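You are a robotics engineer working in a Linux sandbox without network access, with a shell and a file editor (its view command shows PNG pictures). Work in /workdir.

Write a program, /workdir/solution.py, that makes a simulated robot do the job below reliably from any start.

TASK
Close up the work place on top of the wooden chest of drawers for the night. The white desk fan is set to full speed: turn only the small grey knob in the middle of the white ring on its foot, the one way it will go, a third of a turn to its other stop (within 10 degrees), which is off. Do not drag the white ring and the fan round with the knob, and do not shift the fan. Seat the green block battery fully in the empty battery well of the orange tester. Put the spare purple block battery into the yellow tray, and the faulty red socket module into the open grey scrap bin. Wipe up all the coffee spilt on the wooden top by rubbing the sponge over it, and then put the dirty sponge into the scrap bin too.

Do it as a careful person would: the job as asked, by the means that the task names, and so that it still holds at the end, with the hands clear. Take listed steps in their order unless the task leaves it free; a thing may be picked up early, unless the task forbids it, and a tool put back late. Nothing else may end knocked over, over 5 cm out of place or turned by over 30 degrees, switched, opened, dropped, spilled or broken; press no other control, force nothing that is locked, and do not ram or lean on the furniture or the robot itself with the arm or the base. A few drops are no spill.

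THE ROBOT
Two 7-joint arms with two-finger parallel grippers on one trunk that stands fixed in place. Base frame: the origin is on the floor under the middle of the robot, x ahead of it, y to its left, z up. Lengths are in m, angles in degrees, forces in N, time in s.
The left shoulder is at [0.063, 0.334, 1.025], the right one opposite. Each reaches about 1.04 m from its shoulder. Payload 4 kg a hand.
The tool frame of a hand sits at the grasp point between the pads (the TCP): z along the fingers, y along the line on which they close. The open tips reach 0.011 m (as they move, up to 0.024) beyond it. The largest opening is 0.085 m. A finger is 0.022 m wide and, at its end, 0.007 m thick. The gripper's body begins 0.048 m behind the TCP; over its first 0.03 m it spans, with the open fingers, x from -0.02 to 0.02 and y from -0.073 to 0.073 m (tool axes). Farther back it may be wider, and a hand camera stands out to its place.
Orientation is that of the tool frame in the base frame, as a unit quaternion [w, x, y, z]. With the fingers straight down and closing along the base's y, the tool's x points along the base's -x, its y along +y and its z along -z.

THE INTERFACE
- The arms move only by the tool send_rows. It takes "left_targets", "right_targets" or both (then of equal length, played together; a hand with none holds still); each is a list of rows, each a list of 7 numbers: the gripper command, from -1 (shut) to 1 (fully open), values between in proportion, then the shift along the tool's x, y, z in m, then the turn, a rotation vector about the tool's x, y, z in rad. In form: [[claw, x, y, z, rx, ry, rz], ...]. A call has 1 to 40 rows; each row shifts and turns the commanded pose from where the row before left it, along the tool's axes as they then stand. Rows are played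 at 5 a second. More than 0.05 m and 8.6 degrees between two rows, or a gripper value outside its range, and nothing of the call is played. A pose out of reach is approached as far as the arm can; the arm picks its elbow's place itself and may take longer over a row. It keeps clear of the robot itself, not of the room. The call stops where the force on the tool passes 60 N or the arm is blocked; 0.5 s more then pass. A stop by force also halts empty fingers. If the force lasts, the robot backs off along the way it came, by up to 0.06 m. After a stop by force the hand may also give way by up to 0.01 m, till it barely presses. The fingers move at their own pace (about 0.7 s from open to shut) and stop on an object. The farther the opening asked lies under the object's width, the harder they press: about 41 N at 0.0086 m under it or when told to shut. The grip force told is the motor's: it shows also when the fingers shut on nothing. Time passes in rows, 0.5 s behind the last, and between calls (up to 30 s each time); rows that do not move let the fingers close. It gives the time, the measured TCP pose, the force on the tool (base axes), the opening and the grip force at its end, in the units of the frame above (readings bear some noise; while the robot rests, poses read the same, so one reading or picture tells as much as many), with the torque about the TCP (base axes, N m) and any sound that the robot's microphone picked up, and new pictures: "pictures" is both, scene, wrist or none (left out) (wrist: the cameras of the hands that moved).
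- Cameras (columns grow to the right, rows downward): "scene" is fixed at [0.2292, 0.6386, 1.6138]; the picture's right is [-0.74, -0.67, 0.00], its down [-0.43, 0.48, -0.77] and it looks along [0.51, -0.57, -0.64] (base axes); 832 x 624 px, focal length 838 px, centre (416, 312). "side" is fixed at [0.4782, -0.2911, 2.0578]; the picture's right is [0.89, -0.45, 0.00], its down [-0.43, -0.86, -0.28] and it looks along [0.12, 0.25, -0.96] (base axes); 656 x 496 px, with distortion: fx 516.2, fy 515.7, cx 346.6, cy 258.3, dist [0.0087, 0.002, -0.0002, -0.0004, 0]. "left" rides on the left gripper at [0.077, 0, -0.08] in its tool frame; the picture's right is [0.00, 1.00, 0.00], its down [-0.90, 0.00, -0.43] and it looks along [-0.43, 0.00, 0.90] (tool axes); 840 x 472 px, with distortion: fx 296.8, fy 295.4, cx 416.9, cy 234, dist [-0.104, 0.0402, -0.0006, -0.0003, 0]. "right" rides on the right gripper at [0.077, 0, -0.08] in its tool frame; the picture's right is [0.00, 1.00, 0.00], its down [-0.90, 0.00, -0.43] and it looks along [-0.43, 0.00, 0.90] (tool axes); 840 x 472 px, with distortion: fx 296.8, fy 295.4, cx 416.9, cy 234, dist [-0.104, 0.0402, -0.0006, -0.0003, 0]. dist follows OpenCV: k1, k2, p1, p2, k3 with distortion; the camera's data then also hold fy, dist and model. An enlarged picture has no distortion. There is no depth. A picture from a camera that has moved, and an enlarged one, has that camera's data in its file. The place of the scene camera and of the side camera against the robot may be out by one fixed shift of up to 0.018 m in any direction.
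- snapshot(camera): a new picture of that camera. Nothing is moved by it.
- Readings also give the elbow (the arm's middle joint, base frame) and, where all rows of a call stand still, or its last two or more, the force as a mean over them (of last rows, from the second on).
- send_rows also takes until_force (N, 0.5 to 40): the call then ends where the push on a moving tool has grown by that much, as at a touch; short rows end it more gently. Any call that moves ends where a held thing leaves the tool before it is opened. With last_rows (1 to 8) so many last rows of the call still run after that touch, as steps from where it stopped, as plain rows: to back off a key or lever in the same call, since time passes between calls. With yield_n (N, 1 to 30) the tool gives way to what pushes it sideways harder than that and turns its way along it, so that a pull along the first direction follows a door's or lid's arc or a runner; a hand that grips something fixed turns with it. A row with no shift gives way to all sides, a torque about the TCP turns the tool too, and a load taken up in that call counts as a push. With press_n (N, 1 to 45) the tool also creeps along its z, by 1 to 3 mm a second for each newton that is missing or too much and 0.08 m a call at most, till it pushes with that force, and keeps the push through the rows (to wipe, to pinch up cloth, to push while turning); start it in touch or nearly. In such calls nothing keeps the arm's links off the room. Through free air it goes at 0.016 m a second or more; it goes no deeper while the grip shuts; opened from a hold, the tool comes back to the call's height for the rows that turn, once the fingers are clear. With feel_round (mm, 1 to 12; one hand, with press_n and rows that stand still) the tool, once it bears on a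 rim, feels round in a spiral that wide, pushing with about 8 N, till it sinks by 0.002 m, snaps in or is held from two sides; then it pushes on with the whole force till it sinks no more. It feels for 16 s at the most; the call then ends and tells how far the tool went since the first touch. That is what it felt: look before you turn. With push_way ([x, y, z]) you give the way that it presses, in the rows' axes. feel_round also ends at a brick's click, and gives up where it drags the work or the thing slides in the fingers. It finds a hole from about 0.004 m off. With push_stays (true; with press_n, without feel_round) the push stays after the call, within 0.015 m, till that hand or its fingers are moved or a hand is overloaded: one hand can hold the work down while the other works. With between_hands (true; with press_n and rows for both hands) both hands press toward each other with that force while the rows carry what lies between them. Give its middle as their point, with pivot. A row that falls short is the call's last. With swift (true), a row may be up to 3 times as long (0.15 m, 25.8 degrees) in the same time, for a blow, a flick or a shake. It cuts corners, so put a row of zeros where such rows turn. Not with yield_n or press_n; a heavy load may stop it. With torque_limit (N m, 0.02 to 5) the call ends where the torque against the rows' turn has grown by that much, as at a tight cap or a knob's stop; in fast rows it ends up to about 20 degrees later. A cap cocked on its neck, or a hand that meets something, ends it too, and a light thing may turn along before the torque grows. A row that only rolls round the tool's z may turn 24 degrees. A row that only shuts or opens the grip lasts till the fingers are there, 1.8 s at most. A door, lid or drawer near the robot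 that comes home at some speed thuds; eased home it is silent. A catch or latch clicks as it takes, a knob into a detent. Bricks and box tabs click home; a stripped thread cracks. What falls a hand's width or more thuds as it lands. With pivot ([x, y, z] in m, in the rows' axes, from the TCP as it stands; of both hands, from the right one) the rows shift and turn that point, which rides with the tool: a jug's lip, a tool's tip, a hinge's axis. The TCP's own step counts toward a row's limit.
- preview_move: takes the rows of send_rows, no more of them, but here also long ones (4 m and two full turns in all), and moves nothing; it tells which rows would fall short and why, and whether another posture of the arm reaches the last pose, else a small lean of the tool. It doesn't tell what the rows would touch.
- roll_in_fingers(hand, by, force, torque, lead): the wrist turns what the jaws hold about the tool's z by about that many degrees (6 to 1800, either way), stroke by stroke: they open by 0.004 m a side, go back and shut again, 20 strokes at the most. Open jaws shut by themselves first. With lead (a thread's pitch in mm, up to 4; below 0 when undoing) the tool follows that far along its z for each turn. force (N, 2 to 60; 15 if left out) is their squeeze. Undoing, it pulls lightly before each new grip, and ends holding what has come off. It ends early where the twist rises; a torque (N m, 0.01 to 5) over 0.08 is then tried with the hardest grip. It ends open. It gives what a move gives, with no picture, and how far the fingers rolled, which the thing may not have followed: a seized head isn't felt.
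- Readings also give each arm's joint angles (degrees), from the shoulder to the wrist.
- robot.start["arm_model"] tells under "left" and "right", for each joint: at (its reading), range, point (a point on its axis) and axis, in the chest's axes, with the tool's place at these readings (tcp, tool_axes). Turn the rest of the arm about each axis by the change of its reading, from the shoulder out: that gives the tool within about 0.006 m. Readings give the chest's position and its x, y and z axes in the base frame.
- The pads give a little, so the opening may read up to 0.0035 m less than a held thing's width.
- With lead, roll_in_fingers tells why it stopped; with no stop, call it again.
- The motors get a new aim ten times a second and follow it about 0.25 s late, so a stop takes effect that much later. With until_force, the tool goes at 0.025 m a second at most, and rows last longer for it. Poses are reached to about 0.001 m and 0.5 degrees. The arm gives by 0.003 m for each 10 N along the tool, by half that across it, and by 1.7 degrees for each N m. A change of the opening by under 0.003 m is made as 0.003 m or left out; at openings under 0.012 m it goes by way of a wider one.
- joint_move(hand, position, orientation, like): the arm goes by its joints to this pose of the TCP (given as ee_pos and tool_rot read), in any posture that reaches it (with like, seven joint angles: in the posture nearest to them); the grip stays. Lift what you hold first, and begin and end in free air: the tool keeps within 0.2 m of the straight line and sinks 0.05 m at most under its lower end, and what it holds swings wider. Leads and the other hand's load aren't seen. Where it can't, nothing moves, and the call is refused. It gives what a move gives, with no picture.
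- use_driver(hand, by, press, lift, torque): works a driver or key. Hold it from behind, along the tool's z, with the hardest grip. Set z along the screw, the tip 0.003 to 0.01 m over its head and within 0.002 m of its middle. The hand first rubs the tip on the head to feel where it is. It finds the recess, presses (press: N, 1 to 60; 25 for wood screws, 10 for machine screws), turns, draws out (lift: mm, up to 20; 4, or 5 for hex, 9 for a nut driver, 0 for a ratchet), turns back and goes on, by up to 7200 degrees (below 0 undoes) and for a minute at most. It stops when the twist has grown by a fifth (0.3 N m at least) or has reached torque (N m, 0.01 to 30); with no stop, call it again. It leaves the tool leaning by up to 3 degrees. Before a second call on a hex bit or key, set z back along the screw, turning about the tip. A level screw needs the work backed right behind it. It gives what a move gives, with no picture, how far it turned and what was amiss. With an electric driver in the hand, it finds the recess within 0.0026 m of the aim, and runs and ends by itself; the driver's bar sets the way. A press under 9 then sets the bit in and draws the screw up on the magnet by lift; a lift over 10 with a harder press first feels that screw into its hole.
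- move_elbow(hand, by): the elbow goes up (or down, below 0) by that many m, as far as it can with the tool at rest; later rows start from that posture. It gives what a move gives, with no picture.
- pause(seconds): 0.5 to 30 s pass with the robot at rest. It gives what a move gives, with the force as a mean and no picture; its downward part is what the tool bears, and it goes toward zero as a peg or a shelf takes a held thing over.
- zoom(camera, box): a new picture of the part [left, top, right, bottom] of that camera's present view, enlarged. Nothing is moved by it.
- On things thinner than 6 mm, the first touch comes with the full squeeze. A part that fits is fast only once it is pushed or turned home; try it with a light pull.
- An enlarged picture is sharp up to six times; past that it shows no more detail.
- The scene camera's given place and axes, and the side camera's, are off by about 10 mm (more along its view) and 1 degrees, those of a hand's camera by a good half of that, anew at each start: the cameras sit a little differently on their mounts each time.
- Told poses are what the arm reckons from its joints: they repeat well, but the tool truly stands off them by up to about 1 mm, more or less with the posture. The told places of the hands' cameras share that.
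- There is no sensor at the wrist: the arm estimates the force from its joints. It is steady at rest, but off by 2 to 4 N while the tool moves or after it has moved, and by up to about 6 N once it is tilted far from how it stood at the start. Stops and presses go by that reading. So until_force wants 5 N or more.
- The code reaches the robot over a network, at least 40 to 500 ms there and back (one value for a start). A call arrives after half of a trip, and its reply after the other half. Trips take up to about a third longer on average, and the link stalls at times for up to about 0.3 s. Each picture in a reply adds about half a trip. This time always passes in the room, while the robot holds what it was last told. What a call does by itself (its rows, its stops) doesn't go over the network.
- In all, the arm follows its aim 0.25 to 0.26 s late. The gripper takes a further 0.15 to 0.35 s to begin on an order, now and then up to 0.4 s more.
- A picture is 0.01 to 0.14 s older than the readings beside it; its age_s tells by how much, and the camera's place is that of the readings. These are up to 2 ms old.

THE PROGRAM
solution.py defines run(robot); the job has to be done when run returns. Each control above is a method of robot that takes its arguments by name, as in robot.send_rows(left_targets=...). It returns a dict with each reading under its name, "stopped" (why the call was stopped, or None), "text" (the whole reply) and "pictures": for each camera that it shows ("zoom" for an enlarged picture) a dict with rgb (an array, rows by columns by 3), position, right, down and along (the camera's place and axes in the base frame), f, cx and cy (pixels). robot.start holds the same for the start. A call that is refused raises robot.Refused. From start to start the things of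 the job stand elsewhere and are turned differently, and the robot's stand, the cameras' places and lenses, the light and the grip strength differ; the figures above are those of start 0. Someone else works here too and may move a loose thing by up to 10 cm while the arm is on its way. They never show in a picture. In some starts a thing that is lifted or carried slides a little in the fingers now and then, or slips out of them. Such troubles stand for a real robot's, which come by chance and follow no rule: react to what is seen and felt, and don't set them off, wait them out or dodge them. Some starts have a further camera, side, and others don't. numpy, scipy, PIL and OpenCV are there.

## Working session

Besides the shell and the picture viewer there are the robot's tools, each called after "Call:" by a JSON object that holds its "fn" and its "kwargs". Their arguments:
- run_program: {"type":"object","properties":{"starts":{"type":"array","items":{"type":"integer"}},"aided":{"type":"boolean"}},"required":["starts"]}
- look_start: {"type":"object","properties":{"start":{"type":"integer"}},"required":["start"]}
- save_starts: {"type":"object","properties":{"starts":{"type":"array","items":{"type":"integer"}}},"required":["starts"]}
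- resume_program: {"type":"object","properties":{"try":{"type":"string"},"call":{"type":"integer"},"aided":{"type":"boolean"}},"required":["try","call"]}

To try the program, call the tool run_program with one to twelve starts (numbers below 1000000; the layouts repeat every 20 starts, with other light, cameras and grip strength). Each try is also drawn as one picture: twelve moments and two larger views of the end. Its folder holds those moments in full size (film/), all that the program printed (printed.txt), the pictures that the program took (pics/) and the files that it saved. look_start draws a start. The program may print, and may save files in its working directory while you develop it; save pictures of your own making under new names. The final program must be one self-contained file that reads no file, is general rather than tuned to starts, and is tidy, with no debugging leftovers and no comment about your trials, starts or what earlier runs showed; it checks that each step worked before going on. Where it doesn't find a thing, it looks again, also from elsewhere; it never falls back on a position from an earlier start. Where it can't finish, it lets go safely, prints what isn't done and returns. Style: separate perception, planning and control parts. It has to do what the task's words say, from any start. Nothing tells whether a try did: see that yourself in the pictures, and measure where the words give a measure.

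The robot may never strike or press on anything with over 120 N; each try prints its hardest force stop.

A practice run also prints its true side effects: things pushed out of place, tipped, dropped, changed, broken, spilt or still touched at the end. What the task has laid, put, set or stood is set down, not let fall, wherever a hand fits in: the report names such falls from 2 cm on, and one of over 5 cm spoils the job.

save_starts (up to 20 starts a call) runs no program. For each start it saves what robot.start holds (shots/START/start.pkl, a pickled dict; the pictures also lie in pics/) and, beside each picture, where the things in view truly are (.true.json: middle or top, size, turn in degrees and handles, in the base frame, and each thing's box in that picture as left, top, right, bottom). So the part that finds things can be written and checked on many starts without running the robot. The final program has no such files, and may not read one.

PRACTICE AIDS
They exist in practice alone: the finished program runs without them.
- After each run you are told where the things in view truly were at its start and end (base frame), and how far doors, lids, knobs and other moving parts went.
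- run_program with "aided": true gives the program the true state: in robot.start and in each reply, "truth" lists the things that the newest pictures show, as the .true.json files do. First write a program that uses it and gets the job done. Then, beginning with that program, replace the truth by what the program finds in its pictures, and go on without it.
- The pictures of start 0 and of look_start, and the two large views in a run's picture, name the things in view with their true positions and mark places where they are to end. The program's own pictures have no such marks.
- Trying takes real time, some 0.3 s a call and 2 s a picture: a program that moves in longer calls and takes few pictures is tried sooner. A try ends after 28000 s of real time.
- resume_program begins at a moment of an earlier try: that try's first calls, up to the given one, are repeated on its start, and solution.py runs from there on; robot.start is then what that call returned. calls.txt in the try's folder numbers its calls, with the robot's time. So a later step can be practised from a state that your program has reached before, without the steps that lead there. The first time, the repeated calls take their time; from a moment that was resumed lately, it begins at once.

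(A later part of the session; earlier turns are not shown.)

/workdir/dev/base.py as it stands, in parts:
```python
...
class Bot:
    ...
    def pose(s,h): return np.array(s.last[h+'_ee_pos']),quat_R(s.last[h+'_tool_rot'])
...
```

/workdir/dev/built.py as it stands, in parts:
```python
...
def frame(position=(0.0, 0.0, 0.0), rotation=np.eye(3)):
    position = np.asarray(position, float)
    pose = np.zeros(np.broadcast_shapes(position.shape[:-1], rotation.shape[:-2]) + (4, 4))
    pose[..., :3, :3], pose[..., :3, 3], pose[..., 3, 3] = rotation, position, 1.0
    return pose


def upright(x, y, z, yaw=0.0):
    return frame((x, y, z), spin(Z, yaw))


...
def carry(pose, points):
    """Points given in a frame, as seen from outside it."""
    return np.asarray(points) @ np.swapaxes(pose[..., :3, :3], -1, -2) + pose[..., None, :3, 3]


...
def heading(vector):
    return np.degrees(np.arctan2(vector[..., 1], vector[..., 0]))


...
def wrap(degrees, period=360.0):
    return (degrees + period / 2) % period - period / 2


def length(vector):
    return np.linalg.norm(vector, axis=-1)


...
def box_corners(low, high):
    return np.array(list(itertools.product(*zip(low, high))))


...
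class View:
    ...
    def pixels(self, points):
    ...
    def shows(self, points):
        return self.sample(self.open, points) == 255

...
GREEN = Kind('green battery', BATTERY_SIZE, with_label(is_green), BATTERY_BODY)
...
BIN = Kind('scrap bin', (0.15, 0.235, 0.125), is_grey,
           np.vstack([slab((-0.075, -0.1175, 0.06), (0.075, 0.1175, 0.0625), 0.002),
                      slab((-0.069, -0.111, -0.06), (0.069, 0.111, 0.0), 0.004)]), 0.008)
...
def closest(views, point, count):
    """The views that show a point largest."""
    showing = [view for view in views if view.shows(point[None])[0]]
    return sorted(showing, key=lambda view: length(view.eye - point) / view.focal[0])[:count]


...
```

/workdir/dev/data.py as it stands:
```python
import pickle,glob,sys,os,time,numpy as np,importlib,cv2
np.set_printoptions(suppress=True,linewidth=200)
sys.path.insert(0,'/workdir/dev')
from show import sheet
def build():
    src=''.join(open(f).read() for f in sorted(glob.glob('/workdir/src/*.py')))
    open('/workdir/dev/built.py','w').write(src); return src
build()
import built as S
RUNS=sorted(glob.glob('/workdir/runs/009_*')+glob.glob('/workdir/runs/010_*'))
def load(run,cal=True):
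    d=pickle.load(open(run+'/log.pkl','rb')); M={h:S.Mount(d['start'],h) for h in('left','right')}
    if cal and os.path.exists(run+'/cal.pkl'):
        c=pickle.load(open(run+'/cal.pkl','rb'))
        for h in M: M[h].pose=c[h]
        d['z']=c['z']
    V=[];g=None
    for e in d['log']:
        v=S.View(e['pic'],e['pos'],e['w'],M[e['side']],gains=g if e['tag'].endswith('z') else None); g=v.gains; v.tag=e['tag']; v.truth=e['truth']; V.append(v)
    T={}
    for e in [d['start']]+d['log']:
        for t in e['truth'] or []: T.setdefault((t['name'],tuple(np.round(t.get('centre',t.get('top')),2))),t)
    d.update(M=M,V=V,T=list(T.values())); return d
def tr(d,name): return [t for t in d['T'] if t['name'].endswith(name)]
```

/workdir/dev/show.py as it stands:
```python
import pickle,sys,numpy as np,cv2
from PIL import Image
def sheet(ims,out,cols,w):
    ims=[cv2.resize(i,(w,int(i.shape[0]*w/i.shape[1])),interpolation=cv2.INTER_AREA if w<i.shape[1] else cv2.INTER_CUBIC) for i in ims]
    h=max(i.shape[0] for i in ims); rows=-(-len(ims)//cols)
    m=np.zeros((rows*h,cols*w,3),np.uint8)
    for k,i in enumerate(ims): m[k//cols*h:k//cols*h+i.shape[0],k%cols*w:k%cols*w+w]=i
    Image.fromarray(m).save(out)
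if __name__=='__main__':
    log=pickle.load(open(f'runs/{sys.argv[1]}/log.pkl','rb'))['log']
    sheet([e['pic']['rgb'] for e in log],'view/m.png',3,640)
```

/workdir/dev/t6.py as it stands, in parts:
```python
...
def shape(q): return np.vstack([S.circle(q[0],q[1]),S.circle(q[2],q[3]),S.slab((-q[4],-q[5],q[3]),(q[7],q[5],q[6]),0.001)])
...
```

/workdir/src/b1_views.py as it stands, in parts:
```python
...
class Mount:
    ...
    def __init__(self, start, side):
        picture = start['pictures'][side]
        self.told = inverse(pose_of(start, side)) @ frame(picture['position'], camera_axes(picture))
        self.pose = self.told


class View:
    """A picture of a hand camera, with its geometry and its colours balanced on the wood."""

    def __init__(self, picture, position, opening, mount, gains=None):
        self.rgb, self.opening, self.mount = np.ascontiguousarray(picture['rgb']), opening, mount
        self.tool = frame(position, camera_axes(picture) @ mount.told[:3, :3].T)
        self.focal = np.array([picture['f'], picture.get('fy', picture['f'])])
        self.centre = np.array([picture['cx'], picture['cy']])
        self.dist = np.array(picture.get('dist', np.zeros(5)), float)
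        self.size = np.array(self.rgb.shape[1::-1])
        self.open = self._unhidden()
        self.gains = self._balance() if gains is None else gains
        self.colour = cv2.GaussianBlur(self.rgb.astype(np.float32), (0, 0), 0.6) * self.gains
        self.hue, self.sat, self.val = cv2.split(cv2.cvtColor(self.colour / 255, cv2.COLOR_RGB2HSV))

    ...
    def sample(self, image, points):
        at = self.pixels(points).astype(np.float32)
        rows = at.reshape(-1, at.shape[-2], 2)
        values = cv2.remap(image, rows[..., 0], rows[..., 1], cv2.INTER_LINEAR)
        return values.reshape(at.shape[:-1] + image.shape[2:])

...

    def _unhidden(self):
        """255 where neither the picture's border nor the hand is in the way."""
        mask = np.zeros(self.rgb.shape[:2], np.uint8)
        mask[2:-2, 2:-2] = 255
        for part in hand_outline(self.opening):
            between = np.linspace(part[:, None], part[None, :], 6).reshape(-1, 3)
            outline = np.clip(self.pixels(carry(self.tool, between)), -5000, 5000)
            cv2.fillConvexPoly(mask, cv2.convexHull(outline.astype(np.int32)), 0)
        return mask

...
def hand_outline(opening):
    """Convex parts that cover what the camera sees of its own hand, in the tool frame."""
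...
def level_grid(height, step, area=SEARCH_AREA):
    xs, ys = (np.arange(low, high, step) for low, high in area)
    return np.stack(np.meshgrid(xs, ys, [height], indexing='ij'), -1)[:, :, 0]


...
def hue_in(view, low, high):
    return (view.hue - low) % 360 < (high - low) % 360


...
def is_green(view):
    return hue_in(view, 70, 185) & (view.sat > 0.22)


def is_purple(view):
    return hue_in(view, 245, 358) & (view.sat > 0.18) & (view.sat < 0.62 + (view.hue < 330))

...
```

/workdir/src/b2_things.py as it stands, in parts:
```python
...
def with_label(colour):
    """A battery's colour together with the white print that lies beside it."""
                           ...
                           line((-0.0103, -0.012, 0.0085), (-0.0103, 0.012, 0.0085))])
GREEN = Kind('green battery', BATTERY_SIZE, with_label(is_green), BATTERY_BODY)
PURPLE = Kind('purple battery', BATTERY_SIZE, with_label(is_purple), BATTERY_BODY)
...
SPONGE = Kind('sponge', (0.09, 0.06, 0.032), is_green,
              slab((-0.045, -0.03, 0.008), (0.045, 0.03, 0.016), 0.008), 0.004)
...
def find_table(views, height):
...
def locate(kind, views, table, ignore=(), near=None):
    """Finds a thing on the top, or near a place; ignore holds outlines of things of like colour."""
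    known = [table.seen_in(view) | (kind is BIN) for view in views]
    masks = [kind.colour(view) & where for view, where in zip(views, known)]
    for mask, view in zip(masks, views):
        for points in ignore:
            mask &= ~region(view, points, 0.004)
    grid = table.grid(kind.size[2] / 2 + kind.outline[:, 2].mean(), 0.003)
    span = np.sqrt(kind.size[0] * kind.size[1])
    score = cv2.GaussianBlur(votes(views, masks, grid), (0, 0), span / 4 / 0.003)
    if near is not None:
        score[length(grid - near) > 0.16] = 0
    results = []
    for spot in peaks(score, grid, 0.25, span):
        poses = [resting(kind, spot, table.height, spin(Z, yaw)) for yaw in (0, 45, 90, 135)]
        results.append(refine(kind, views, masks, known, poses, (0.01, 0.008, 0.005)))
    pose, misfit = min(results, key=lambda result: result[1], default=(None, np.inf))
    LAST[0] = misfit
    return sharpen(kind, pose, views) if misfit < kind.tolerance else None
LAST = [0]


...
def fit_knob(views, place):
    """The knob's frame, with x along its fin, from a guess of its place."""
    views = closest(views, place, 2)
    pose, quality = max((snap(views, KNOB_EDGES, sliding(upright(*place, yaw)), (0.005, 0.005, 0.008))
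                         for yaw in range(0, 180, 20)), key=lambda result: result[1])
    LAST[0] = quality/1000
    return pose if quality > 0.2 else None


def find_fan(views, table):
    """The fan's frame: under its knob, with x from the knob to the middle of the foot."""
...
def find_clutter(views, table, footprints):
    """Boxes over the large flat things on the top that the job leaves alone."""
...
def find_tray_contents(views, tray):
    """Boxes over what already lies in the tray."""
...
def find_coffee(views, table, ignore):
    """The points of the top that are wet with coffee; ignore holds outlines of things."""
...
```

```bash
cd /workdir; ls runs/008_start0 runs/007_start0; grep -ril "drop" runs/00[1-8]* | head; cat dev/e5.py; cat dev/e6.py; python3 - <<'E'
import json,glob
for s in (0,2,14):
  for f in sorted(glob.glob(f'shots/{s}/pics/*scene*.true.json')):
    for t in json.load(open(f))['things']:
        if 'bin' in t['name']: print(s,t)
E
```

```text
runs/007_start0:
calls.txt
film
film.png
log.txt
pics
printed.txt
solution.py

runs/008_start0:
calls.txt
film
film.png
log.txt
pics
printed.txt
solution.py
runs/005_start6/pics/044_zoom.png
def run(robot):
    b=Bot(robot); S=robot.start; h='right'
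    if 'right_ee_pos' not in S: b.last.update(robot.pause(seconds=0.5))
    b.claw[h]=claw_of(0.018)
    W=np.array([0.6805,-0.115,0.875+0.0239])
    r=go(b,h,W+[0,0,0.04],180,pictures='wrist')
    r=go(b,h,W+[0,0,0.014],180,step=0.01,pictures='wrist'); say(thing(r,'block battery'))
    b.zoom_at(h,r['pictures'][h],W-[0,0,0.015],80)
    r=go(b,h,W+[0,0,0.001],180,step=0.003,until_force=6); say(thing(r,'block battery'))
    r=grip(b,h,0.031,pictures='wrist'); say(thing(r,'block battery'))
    r=go(b,h,W+[0,0,0.03],180,step=0.01,pictures='wrist'); say(thing(r,'block battery'))
    b.zoom_at(h,r['pictures'][h],W-[0,0,0.025],60)
    grip(b,h,0.0)
    r=go(b,h,W+[0,0,0.008],180,step=0.01)
    r=go(b,h,W+[0,0,-0.008],180,step=0.002,until_force=12); say(thing(r,'block battery'))
    r=go(b,h,W+[0,0,0.06],180,step=0.02,claw=1,pictures='wrist'); say(thing(r,'block battery'))
    go(b,h,[0.40,-0.36,1.15],180)
    h='left'
    M=np.array([0.596,0.055,0.843+0.024])
    go(b,h,M+[0,0,0.1],149,claw=claw_of(0.045),pictures='wrist')
    go(b,h,M,149,step=0.02); grip(b,h,0.012)
    go(b,h,M+[0,0,0.17],149)
    r=go(b,h,[0.85,0.2,1.0],180,35,-10,pictures='wrist')
    r=go(b,h,[0.86,0.19,0.95],198,35,10,step=0.02,pictures='both'); say(thing(r,'socket module'))
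    r=grip(b,h,0.04,n=3,pictures='wrist'); say(thing(r,'socket module'))
    r=go(b,h,[0.80,0.2,1.03],180,35,-10)
    P=np.array([0.671,0.314,0.84+0.012+0.019])
    r=go(b,h,P+[0,0,0.1],195.6,claw=1,pictures='wrist')
    go(b,h,P,195.6,step=0.02); r=grip(b,h,0.045,pictures='both'); say(thing(r,'sponge'))
    r=go(b,h,P+[0,0,0.05],195.6,step=0.02,pictures='both'); say(thing(r,'sponge'))
def run(robot):
    b=Bot(robot); S=robot.start; h='left'
    b.claw[h]=claw_of(0.045)
    r=grip(b,h,0.038)
    r=go(b,h,[0.66,0.27,0.90],180,pictures='wrist')
    for z in (0.880,0.875,0.872,0.869,0.866):
        r=go(b,h,[0.66,0.27,z],180,step=0.004); say(thing(r,'sponge')['centre'],thing(r,'sponge')['top_z'])
    r=go(b,h,[0.66,0.12,0.866],180,step=0.015); say(thing(r,'sponge'))
    r=go(b,h,[0.66,0.27,0.866],180,step=0.015); say(thing(r,'sponge'))
    r=go(b,h,[0.66,0.27,0.95],180,pictures='both'); say(thing(r,'sponge'))
    r=go(b,h,[0.69,0.27,0.88],180)
    r=go(b,h,[0.69,0.27,0.866],180,step=0.004)
    r=go(b,h,[0.69,0.09,0.866],180,step=0.015); say(thing(r,'sponge'))
    r=go(b,h,[0.69,0.27,0.866],180,step=0.015); say(thing(r,'sponge'))
    r=go(b,h,[0.66,0.27,0.95],180,pictures='both'); say(thing(r,'sponge'))
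    say(r['text'])
0 {'name': 'scrap bin', 'centre': [0.868, 0.187, 0.902], 'size': [0.15, 0.235, 0.125], 'yaw': -162.0, 'tilt': 0, 'foot_top_z': [0.84, 0.965], 'handles': [[0.833, 0.296, 0.905]], 'box': [155, 255, 363, 471]}
2 {'name': 'scrap bin', 'centre': [0.916, 0.137, 0.902], 'size': [0.15, 0.235, 0.125], 'yaw': 4.0, 'tilt': 0, 'foot_top_z': [0.84, 0.965], 'handles': [[0.923, 0.022, 0.905]], 'box': [104, 185, 324, 413]}
14 {'name': 'scrap bin', 'centre': [0.95, 0.277, 0.902], 'size': [0.15, 0.235, 0.125], 'yaw': -11.0, 'tilt': 0, 'foot_top_z': [0.84, 0.965], 'handles': [[0.927, 0.164, 0.905]], 'box': [124, 239, 349, 437]}
```

```bash
cd /workdir; cat > dev/t9.py <<'E'
from data import *
ims=[]
for r in RUNS[:14]:
    d=load(r); b=tr(d,'bin')[0]; P=S.upright(*b['centre'],b['yaw'])
    for v in d['V']:
        if v.tag!='s': continue
        px=v.pixels(S.carry(P,S.BIN.outline)); lo,hi=px.min(0),px.max(0)
        if lo.min()>5 and hi[0]<835 and hi[1]<467 and v.shows(S.carry(P,S.BIN.outline)).mean()>0.9:
            c=(lo+hi)/2; h=(hi-lo).max()/2+8
            ims.append((h,cv2.getRectSubPix(v.rgb,(int(2*h),int(2*h)),tuple(c))))
ims.sort(key=lambda e:-e[0])
sheet([i for _,i in ims[:12]],'view/m.png',4,400)
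E
cd dev; python3 - <<'E'
import os; os.chdir('/workdir'); import sys; sys.path.insert(0,'dev'); exec(open('dev/t9.py').read())
E
```

```text
(no output)
```

View /workdir/view/m.png

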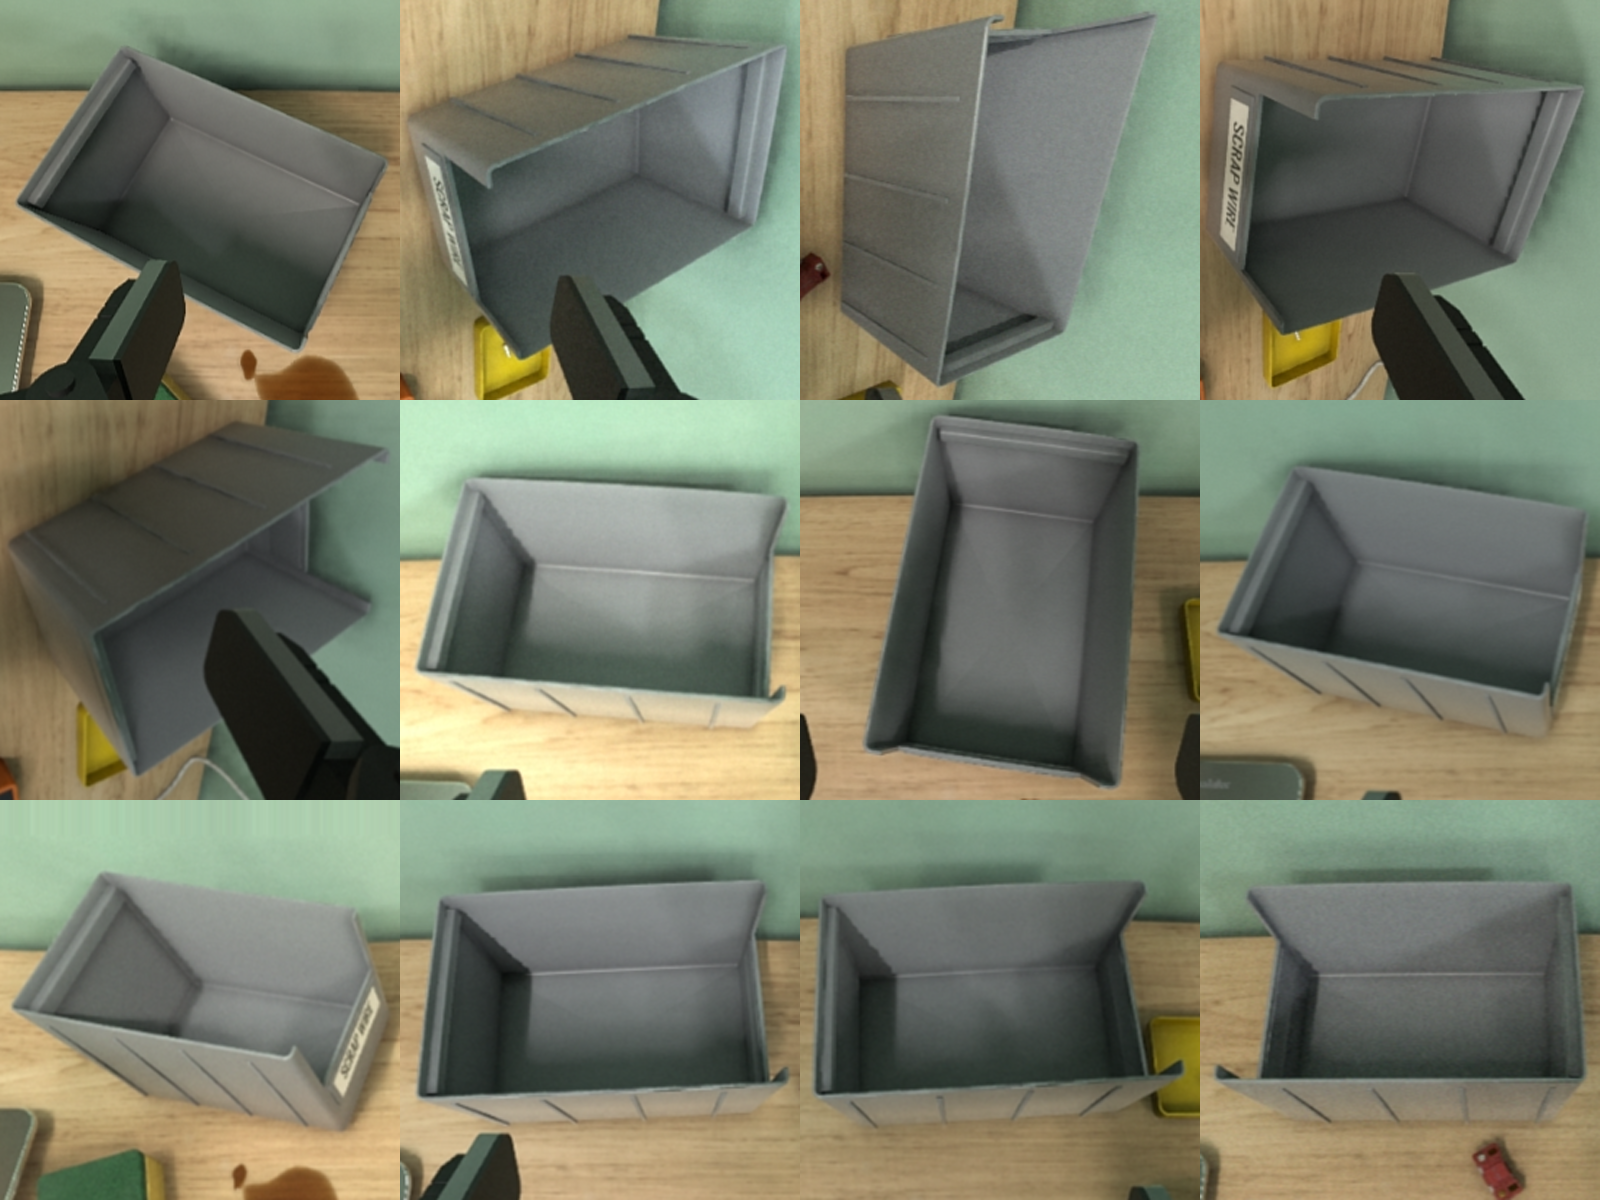

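```bash
cd /workdir; python3 - <<'E'
import re
p='src/b1_views.py'; s=open(p).read()
s=s.replace('''    def __init__(self, picture, position, opening, mount, gains=None):
        self.rgb, self.opening, self.mount = np.ascontiguousarray(picture['rgb']), opening, mount
''','''    def __init__(self, picture, position, mount, hidden, gains=None):
        """hidden lists convex bodies, in the tool frame, that stand in the camera's way."""
        self.rgb, self.mount = np.ascontiguousarray(picture['rgb']), mount
''')
s=s.replace('''        self.size = np.array(self.rgb.shape[1::-1])
        self.open = self._unhidden()
''','''        self.open = self._unhidden(hidden)
''')
s=s.replace('''    def _unhidden(self):
''','''    def _unhidden(self, hidden):
''').replace("for part in hand_outline(self.opening):","for part in hidden:")
s=s.replace("return hue_in(view, 70, 185) & (view.sat > 0.22)","return hue_in(view, 70, 185) & (view.sat > 0.22)\n\n\ndef is_deep_green(view):\n    return hue_in(view, 110, 185) & (view.sat > 0.3)")
open(p,'w').write(s)
p='dev/data.py'; s=open(p).read()
s=s.replace("S.View(e['pic'],e['pos'],e['w'],M[e['side']],gains","S.View(e['pic'],e['pos'],M[e['side']],S.hand_outline(e['w']),gains")
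open(p,'w').write(s)
E
cat > dev/t10.py <<'E'
from data import *
ims=[]
for r in RUNS:
    d=load(r); V=[v for v in d['V'] if v.tag=='s']; o=[]
    bs=[t for t in tr(d,'battery') if 'centre' in t]
    for b in bs:
        P=S.upright(*b['centre'],b['yaw'])
        g=S.carry(P,S.level_grid(0.0085,0.002,((-0.006,0.022),(-0.011,0.011))))
        v=S.closest(V,P[:3,3],1)[0]
        h=np.median(v.sample(v.hue,g))
        if 60<h<200:
            for v in S.closest(V,P[:3,3],8):
                o.append(f"{np.median(v.sample(v.hue,g)):.0f}/{np.median(v.sample(v.sat,g)):.2f}/{np.median(v.sample(v.val,g)):.2f}")
    v=V[1]; g=S.level_grid(.86,.004,((0.62,0.75),(0.44,0.5)))
    print(r[-3:],*o,' scale',np.percentile(v.sample(v.hue,g),[10,90]).round(),np.percentile(v.sample(v.sat,g),[10,90]).round(2))
E
python3 dev/t10.py
```

```text
101 142/0.39/0.47 146/0.38/0.51 140/0.37/0.47 31/0.63/0.65 123/0.42/0.61  scale [57. 96.] [0.13 0.15]
102 147/0.44/0.44 148/0.44/0.46 146/0.45/0.40  scale [73. 93.] [0.12 0.16]
103 145/0.43/0.43 143/0.47/0.37  scale [ 74. 103.] [0.12 0.15]
104 141/0.33/0.49 149/0.46/0.44  scale [ 76. 102.] [0.12 0.14]
105 139/0.28/0.44 141/0.32/0.50 141/0.30/0.54 139/0.30/0.55 148/0.43/0.47  scale [76. 98.] [0.12 0.15]
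106 143/0.38/0.48 141/0.28/0.51 140/0.36/0.42  scale [67. 88.] [0.13 0.15]
108 143/0.34/0.48 147/0.42/0.48 143/0.37/0.42 131/0.25/0.54 144/0.39/0.51  scale [68. 98.] [0.13 0.16]
109 151/0.55/0.41 150/0.52/0.42 147/0.41/0.50 142/0.36/0.48 131/0.31/0.52 143/0.33/0.52  scale [76. 98.] [0.12 0.15]
110 145/0.40/0.51 146/0.44/0.47 148/0.50/0.41 143/0.47/0.35 140/0.34/0.51 143/0.39/0.51 137/0.34/0.51  scale [65. 90.] [0.13 0.16]
114 144/0.33/0.52 142/0.35/0.48 143/0.37/0.43 143/0.33/0.46  scale [70. 93.] [0.12 0.14]
115 146/0.44/0.44 138/0.29/0.43 137/0.34/0.42  scale [ 70. 100.] [0.12 0.15]
116 146/0.43/0.44 143/0.38/0.46 146/0.46/0.38 0/0.00/0.00  scale [73. 97.] [0.13 0.16]
118 139/0.27/0.50 143/0.33/0.51 146/0.39/0.47  scale [58. 93.] [0.12 0.14]
119 143/0.39/0.48 140/0.29/0.47 142/0.37/0.42  scale [57. 88.] [0.14 0.16]
```

```bash
cd /workdir; python3 - <<'E'
p='src/b1_views.py'; s=open(p).read()
s=s.replace("def is_deep_green(view):\n    return hue_in(view, 110, 185) & (view.sat > 0.3)","def is_blue_green(view):\n    return hue_in(view, 108, 185) & (view.sat > 0.2)")
open(p,'w').write(s)
p='src/b2_things.py'; s=open(p).read()
s=s.replace("with_label(is_green)","with_label(is_blue_green)")
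s=s.replace("    LAST[0] = misfit\n","").replace("LAST = [0]\n","").replace("    LAST[0] = quality/1000\n","")
open(p,'w').write(s)
E
cat > dev/t4.py <<'E'
from data import *
def err(pose,ts,per=180):
    if pose is None: return 'none'
    t=min(ts,key=lambda t:np.linalg.norm(t['centre']-pose[:3,3]))
    y=t.get('yaw'); 
    if y is None: c=np.array(t['corners']); e=c[1]-c[0]; e2=c[2]-c[1]; y=S.heading(e if S.length(e)>S.length(e2) else e2)
    e=(pose[:3,3]-t['centre'])*1000
    return f"{e[0]:4.1f} {e[1]:4.1f} {S.wrap(S.heading(pose[:,0])-y,per):4.1f}"
if __name__=='__main__':
  ims=[]
  for r in RUNS[int(sys.argv[1])::2]:
    d=load(r); V=[v for v in d['V'] if v.tag=='s']; t=time.time(); T=S.find_table(V,d['z']); o=[]; P={}
    for k,n in((S.SPONGE,'sponge'),(S.TESTER,'tester'),(S.TRAY,'tray'),(S.BIN,'bin'),(S.MODULE,'module'),(S.PURPLE,'battery'),(S.GREEN,'battery')):
        p=S.locate(k,V,T,[S.carry(P[S.SPONGE],S.SPONGE.outline)] if k is S.GREEN else []); P[k]=p
        if k in(S.GREEN,S.PURPLE): o.append(f"{err(p,[t for t in tr(d,n) if 'centre' in t],360 if n in('tester','bin','battery') else 180)}")
    fan=S.find_fan(V,T); K=np.array(tr(d,'dial')[0]['centre'])
    fp=[(p,k.size,0.03) for k,p in P.items() if p is not None]+[(fan@S.frame((0.055,0,0)),(0.27,0.27),0.03)]
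    cl=S.find_clutter(V,T,fp); tc=S.find_tray_contents(V,P[S.TRAY]); co=S.find_coffee(V,T,[S.carry(p,S.box_corners(-np.array(k.size)/2,np.array(k.size)/2)) for k,p in P.items() if p is not None])
    o0=np.array([K[0]-.697,K[1]+.413,0])
    f=lambda L:[(np.round(p[:2,3]-o0[:2],3).tolist(),np.round(s[:2],3).tolist()) for p,s in L]
    print(r[-3:],np.round(T.low-o0[:2],2),np.round(T.high-o0[:2],2),round(time.time()-t),'|'.join(o),'fan',np.round((fan[:2,3]-K[:2])*1000,1),round(S.heading(fan[:,0])),'\n    cl',f(cl),'tc',f(tc),'co',len(co),np.round(co.min(0)-o0,3)[:2],np.round(co.max(0)-o0,3)[:2])
E
python3 dev/t4.py 0 > /tmp/a.txt 2>&1 & sleep 1; python3 dev/t4.py 1 > /tmp/b.txt 2>&1; wait; cat /tmp/a.txt /tmp/b.txt
```

```text
101 [ 0.54 -0.59] [0.99 0.61] 2 -1.0  0.0  0.5|-1.1  0.4  0.8 fan [ 1.3 -2.2] -8 
    cl [([0.676, 0.482], [0.16, 0.229])] tc [([0.834, -0.069], [0.009, 0.026])] co 1718 [ 0.62  -0.144] [0.722 0.182]
103 [ 0.54 -0.6 ] [0.99 0.6 ] 2 -1.1  0.5 -0.3|-0.8  0.3 -0.5 fan [ 0.3 -1. ] -9 
    cl [([0.676, 0.483], [0.16, 0.229])] tc [([0.834, -0.069], [0.009, 0.027])] co 1675 [0.62  0.076] [0.724 0.184]
105 [ 0.54 -0.6 ] [0.99 0.6 ] 2 -0.9  0.2  0.1| 0.4  0.6 -1.5 fan [ 1.1 -0.7] -10 
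    cl [([0.637, 0.489], [0.157, 0.151])] tc [([0.835, -0.069], [0.009, 0.025])] co 1685 [0.62  0.075] [0.724 0.183]
108 [ 0.54 -0.6 ] [0.99 0.63] 2 -1.1  0.1  0.3|-0.2  0.4  0.2 fan [ 1.2 -1. ] -9 
    cl [([0.672, 0.484], [0.229, 0.178])] tc [([0.835, -0.069], [0.009, 0.025])] co 1597 [0.622 0.074] [0.718 0.168]
110 [ 0.54 -0.6 ] [0.99 0.6 ] 2  0.7  0.9  1.8| 0.1 -0.1  0.0 fan [ 1.3 -1.8] -8 
    cl [([0.675, 0.487], [0.156, 0.224])] tc [([0.835, -0.068], [0.011, 0.026])] co 1591 [0.621 0.076] [0.717 0.168]
115 [ 0.54 -0.6 ] [0.99 0.61] 2  0.2  0.7  0.6|none fan [ 2.1 -0.3] -12 
    cl [([0.671, 0.486], [0.166, 0.229])] tc [([0.834, -0.069], [0.009, 0.027])] co 1694 [0.62  0.076] [0.722 0.186]
118 [ 0.54 -0.6 ] [0.99 0.7 ] 3 -0.7 -1.0  1.0|-1.6 -0.7 -1.3 fan [ 1.9 -3.6] -8 
    cl [([0.677, 0.479], [0.166, 0.229]), ([0.936, 0.642], [0.091, 0.094]), ([0.951, 0.179], [0.196, 0.064])] tc [([0.835, -0.071], [0.009, 0.027])] co 1607 [0.62  0.075] [0.718 0.167]
102 [ 0.54 -0.6 ] [0.99 0.6 ] 2 -0.8  0.2  0.6|-0.1  0.1 -0.4 fan [ 2.  -2.6] -6 
    cl [([0.674, 0.485], [0.161, 0.221])] tc [([0.833, -0.069], [0.01, 0.026])] co 1614 [0.62  0.076] [0.718 0.168]
104 [ 0.54 -0.6 ] [0.99 0.6 ] 2 -1.6 -0.4 -1.5|-1.8 -0.2 -0.9 fan [-1.4 -1.9] -9 
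    cl [([0.671, 0.484], [0.229, 0.157])] tc [([0.833, -0.069], [0.01, 0.027])] co 1592 [0.62  0.074] [0.716 0.168]
106 [ 0.54 -0.6 ] [1.  0.6] 3 -0.2 -0.3  0.6|-1.0 -0.3  0.7 fan [ 1.2 -1.9] -9 
    cl [([0.673, 0.484], [0.163, 0.22])] tc [([0.835, -0.069], [0.01, 0.027])] co 1585 [0.621 0.075] [0.719 0.167]
109 [ 0.54 -0.6 ] [0.99 0.6 ] 2  0.6 -0.2 -0.5|none fan [ 0.8 -2.4] -10 
    cl [([0.673, 0.49], [0.156, 0.23]), ([0.951, 0.252], [0.039, 0.218])] tc [([0.835, -0.069], [0.009, 0.026])] co 1593 [0.62  0.076] [0.718 0.168]
114 [ 0.54 -0.6 ] [0.99 0.6 ] 3 -1.5 -0.1  1.3|-1.1  1.3 -1.2 fan [ 0.7 -2.6] -7 
    cl [([0.674, 0.48], [0.223, 0.166])] tc [([0.835, -0.069], [0.011, 0.026])] co 1672 [0.621 0.074] [0.721 0.182]
116 [ 0.54 -0.6 ] [0.99 0.63] 3 -1.1  0.1  0.1|-0.2  1.1  0.4 fan [0.2 0.1] -11 
    cl [([0.673, 0.484], [0.223, 0.157])] tc [([0.835, -0.069], [0.01, 0.027])] co 1596 [0.62  0.074] [0.718 0.168]
119 [ 0.54 -0.59] [0.99 0.61] 3 -0.5  0.2 -1.2|-0.2  1.0  0.3 fan [ 1.  -1.6] -8 
    cl [([0.672, 0.482], [0.16, 0.232])] tc [([0.833, -0.07], [0.01, 0.027])] co 1570 [0.62  0.076] [0.716 0.168]
```

```bash
cd /workdir; cat > dev/t11.py <<'E'
from data import *
ims=[]
for r in [r for r in RUNS if r[-3:] in sys.argv[1:]]:
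    d=load(r); V=[v for v in d['V'] if v.tag=='s']
    for b in [t for t in tr(d,'battery') if 'centre' in t]:
        P=S.upright(*b['centre'],b['yaw'])
        g=S.carry(P,S.level_grid(0.0085,0.002,((-0.006,0.022),(-0.011,0.011))))
        v=S.closest(V,P[:3,3],1)[0]
        if not 60<np.median(v.sample(v.hue,g))<200: continue
        for v in S.closest(V,P[:3,3],8):
            c=tuple(v.pixels(P[None,:3,3])[0]); m=S.GREEN.colour(v)
            a=cv2.getRectSubPix(v.rgb,(70,70),c); b_=cv2.getRectSubPix(np.where(m[...,None],v.rgb,0).astype(np.uint8),(70,70),c)
            ims.append(np.vstack([a,b_]))
sheet(ims,'view/m.png',9,170)
E
python3 dev/t11.py 109 115 104 118
```

```text
(no output)
```

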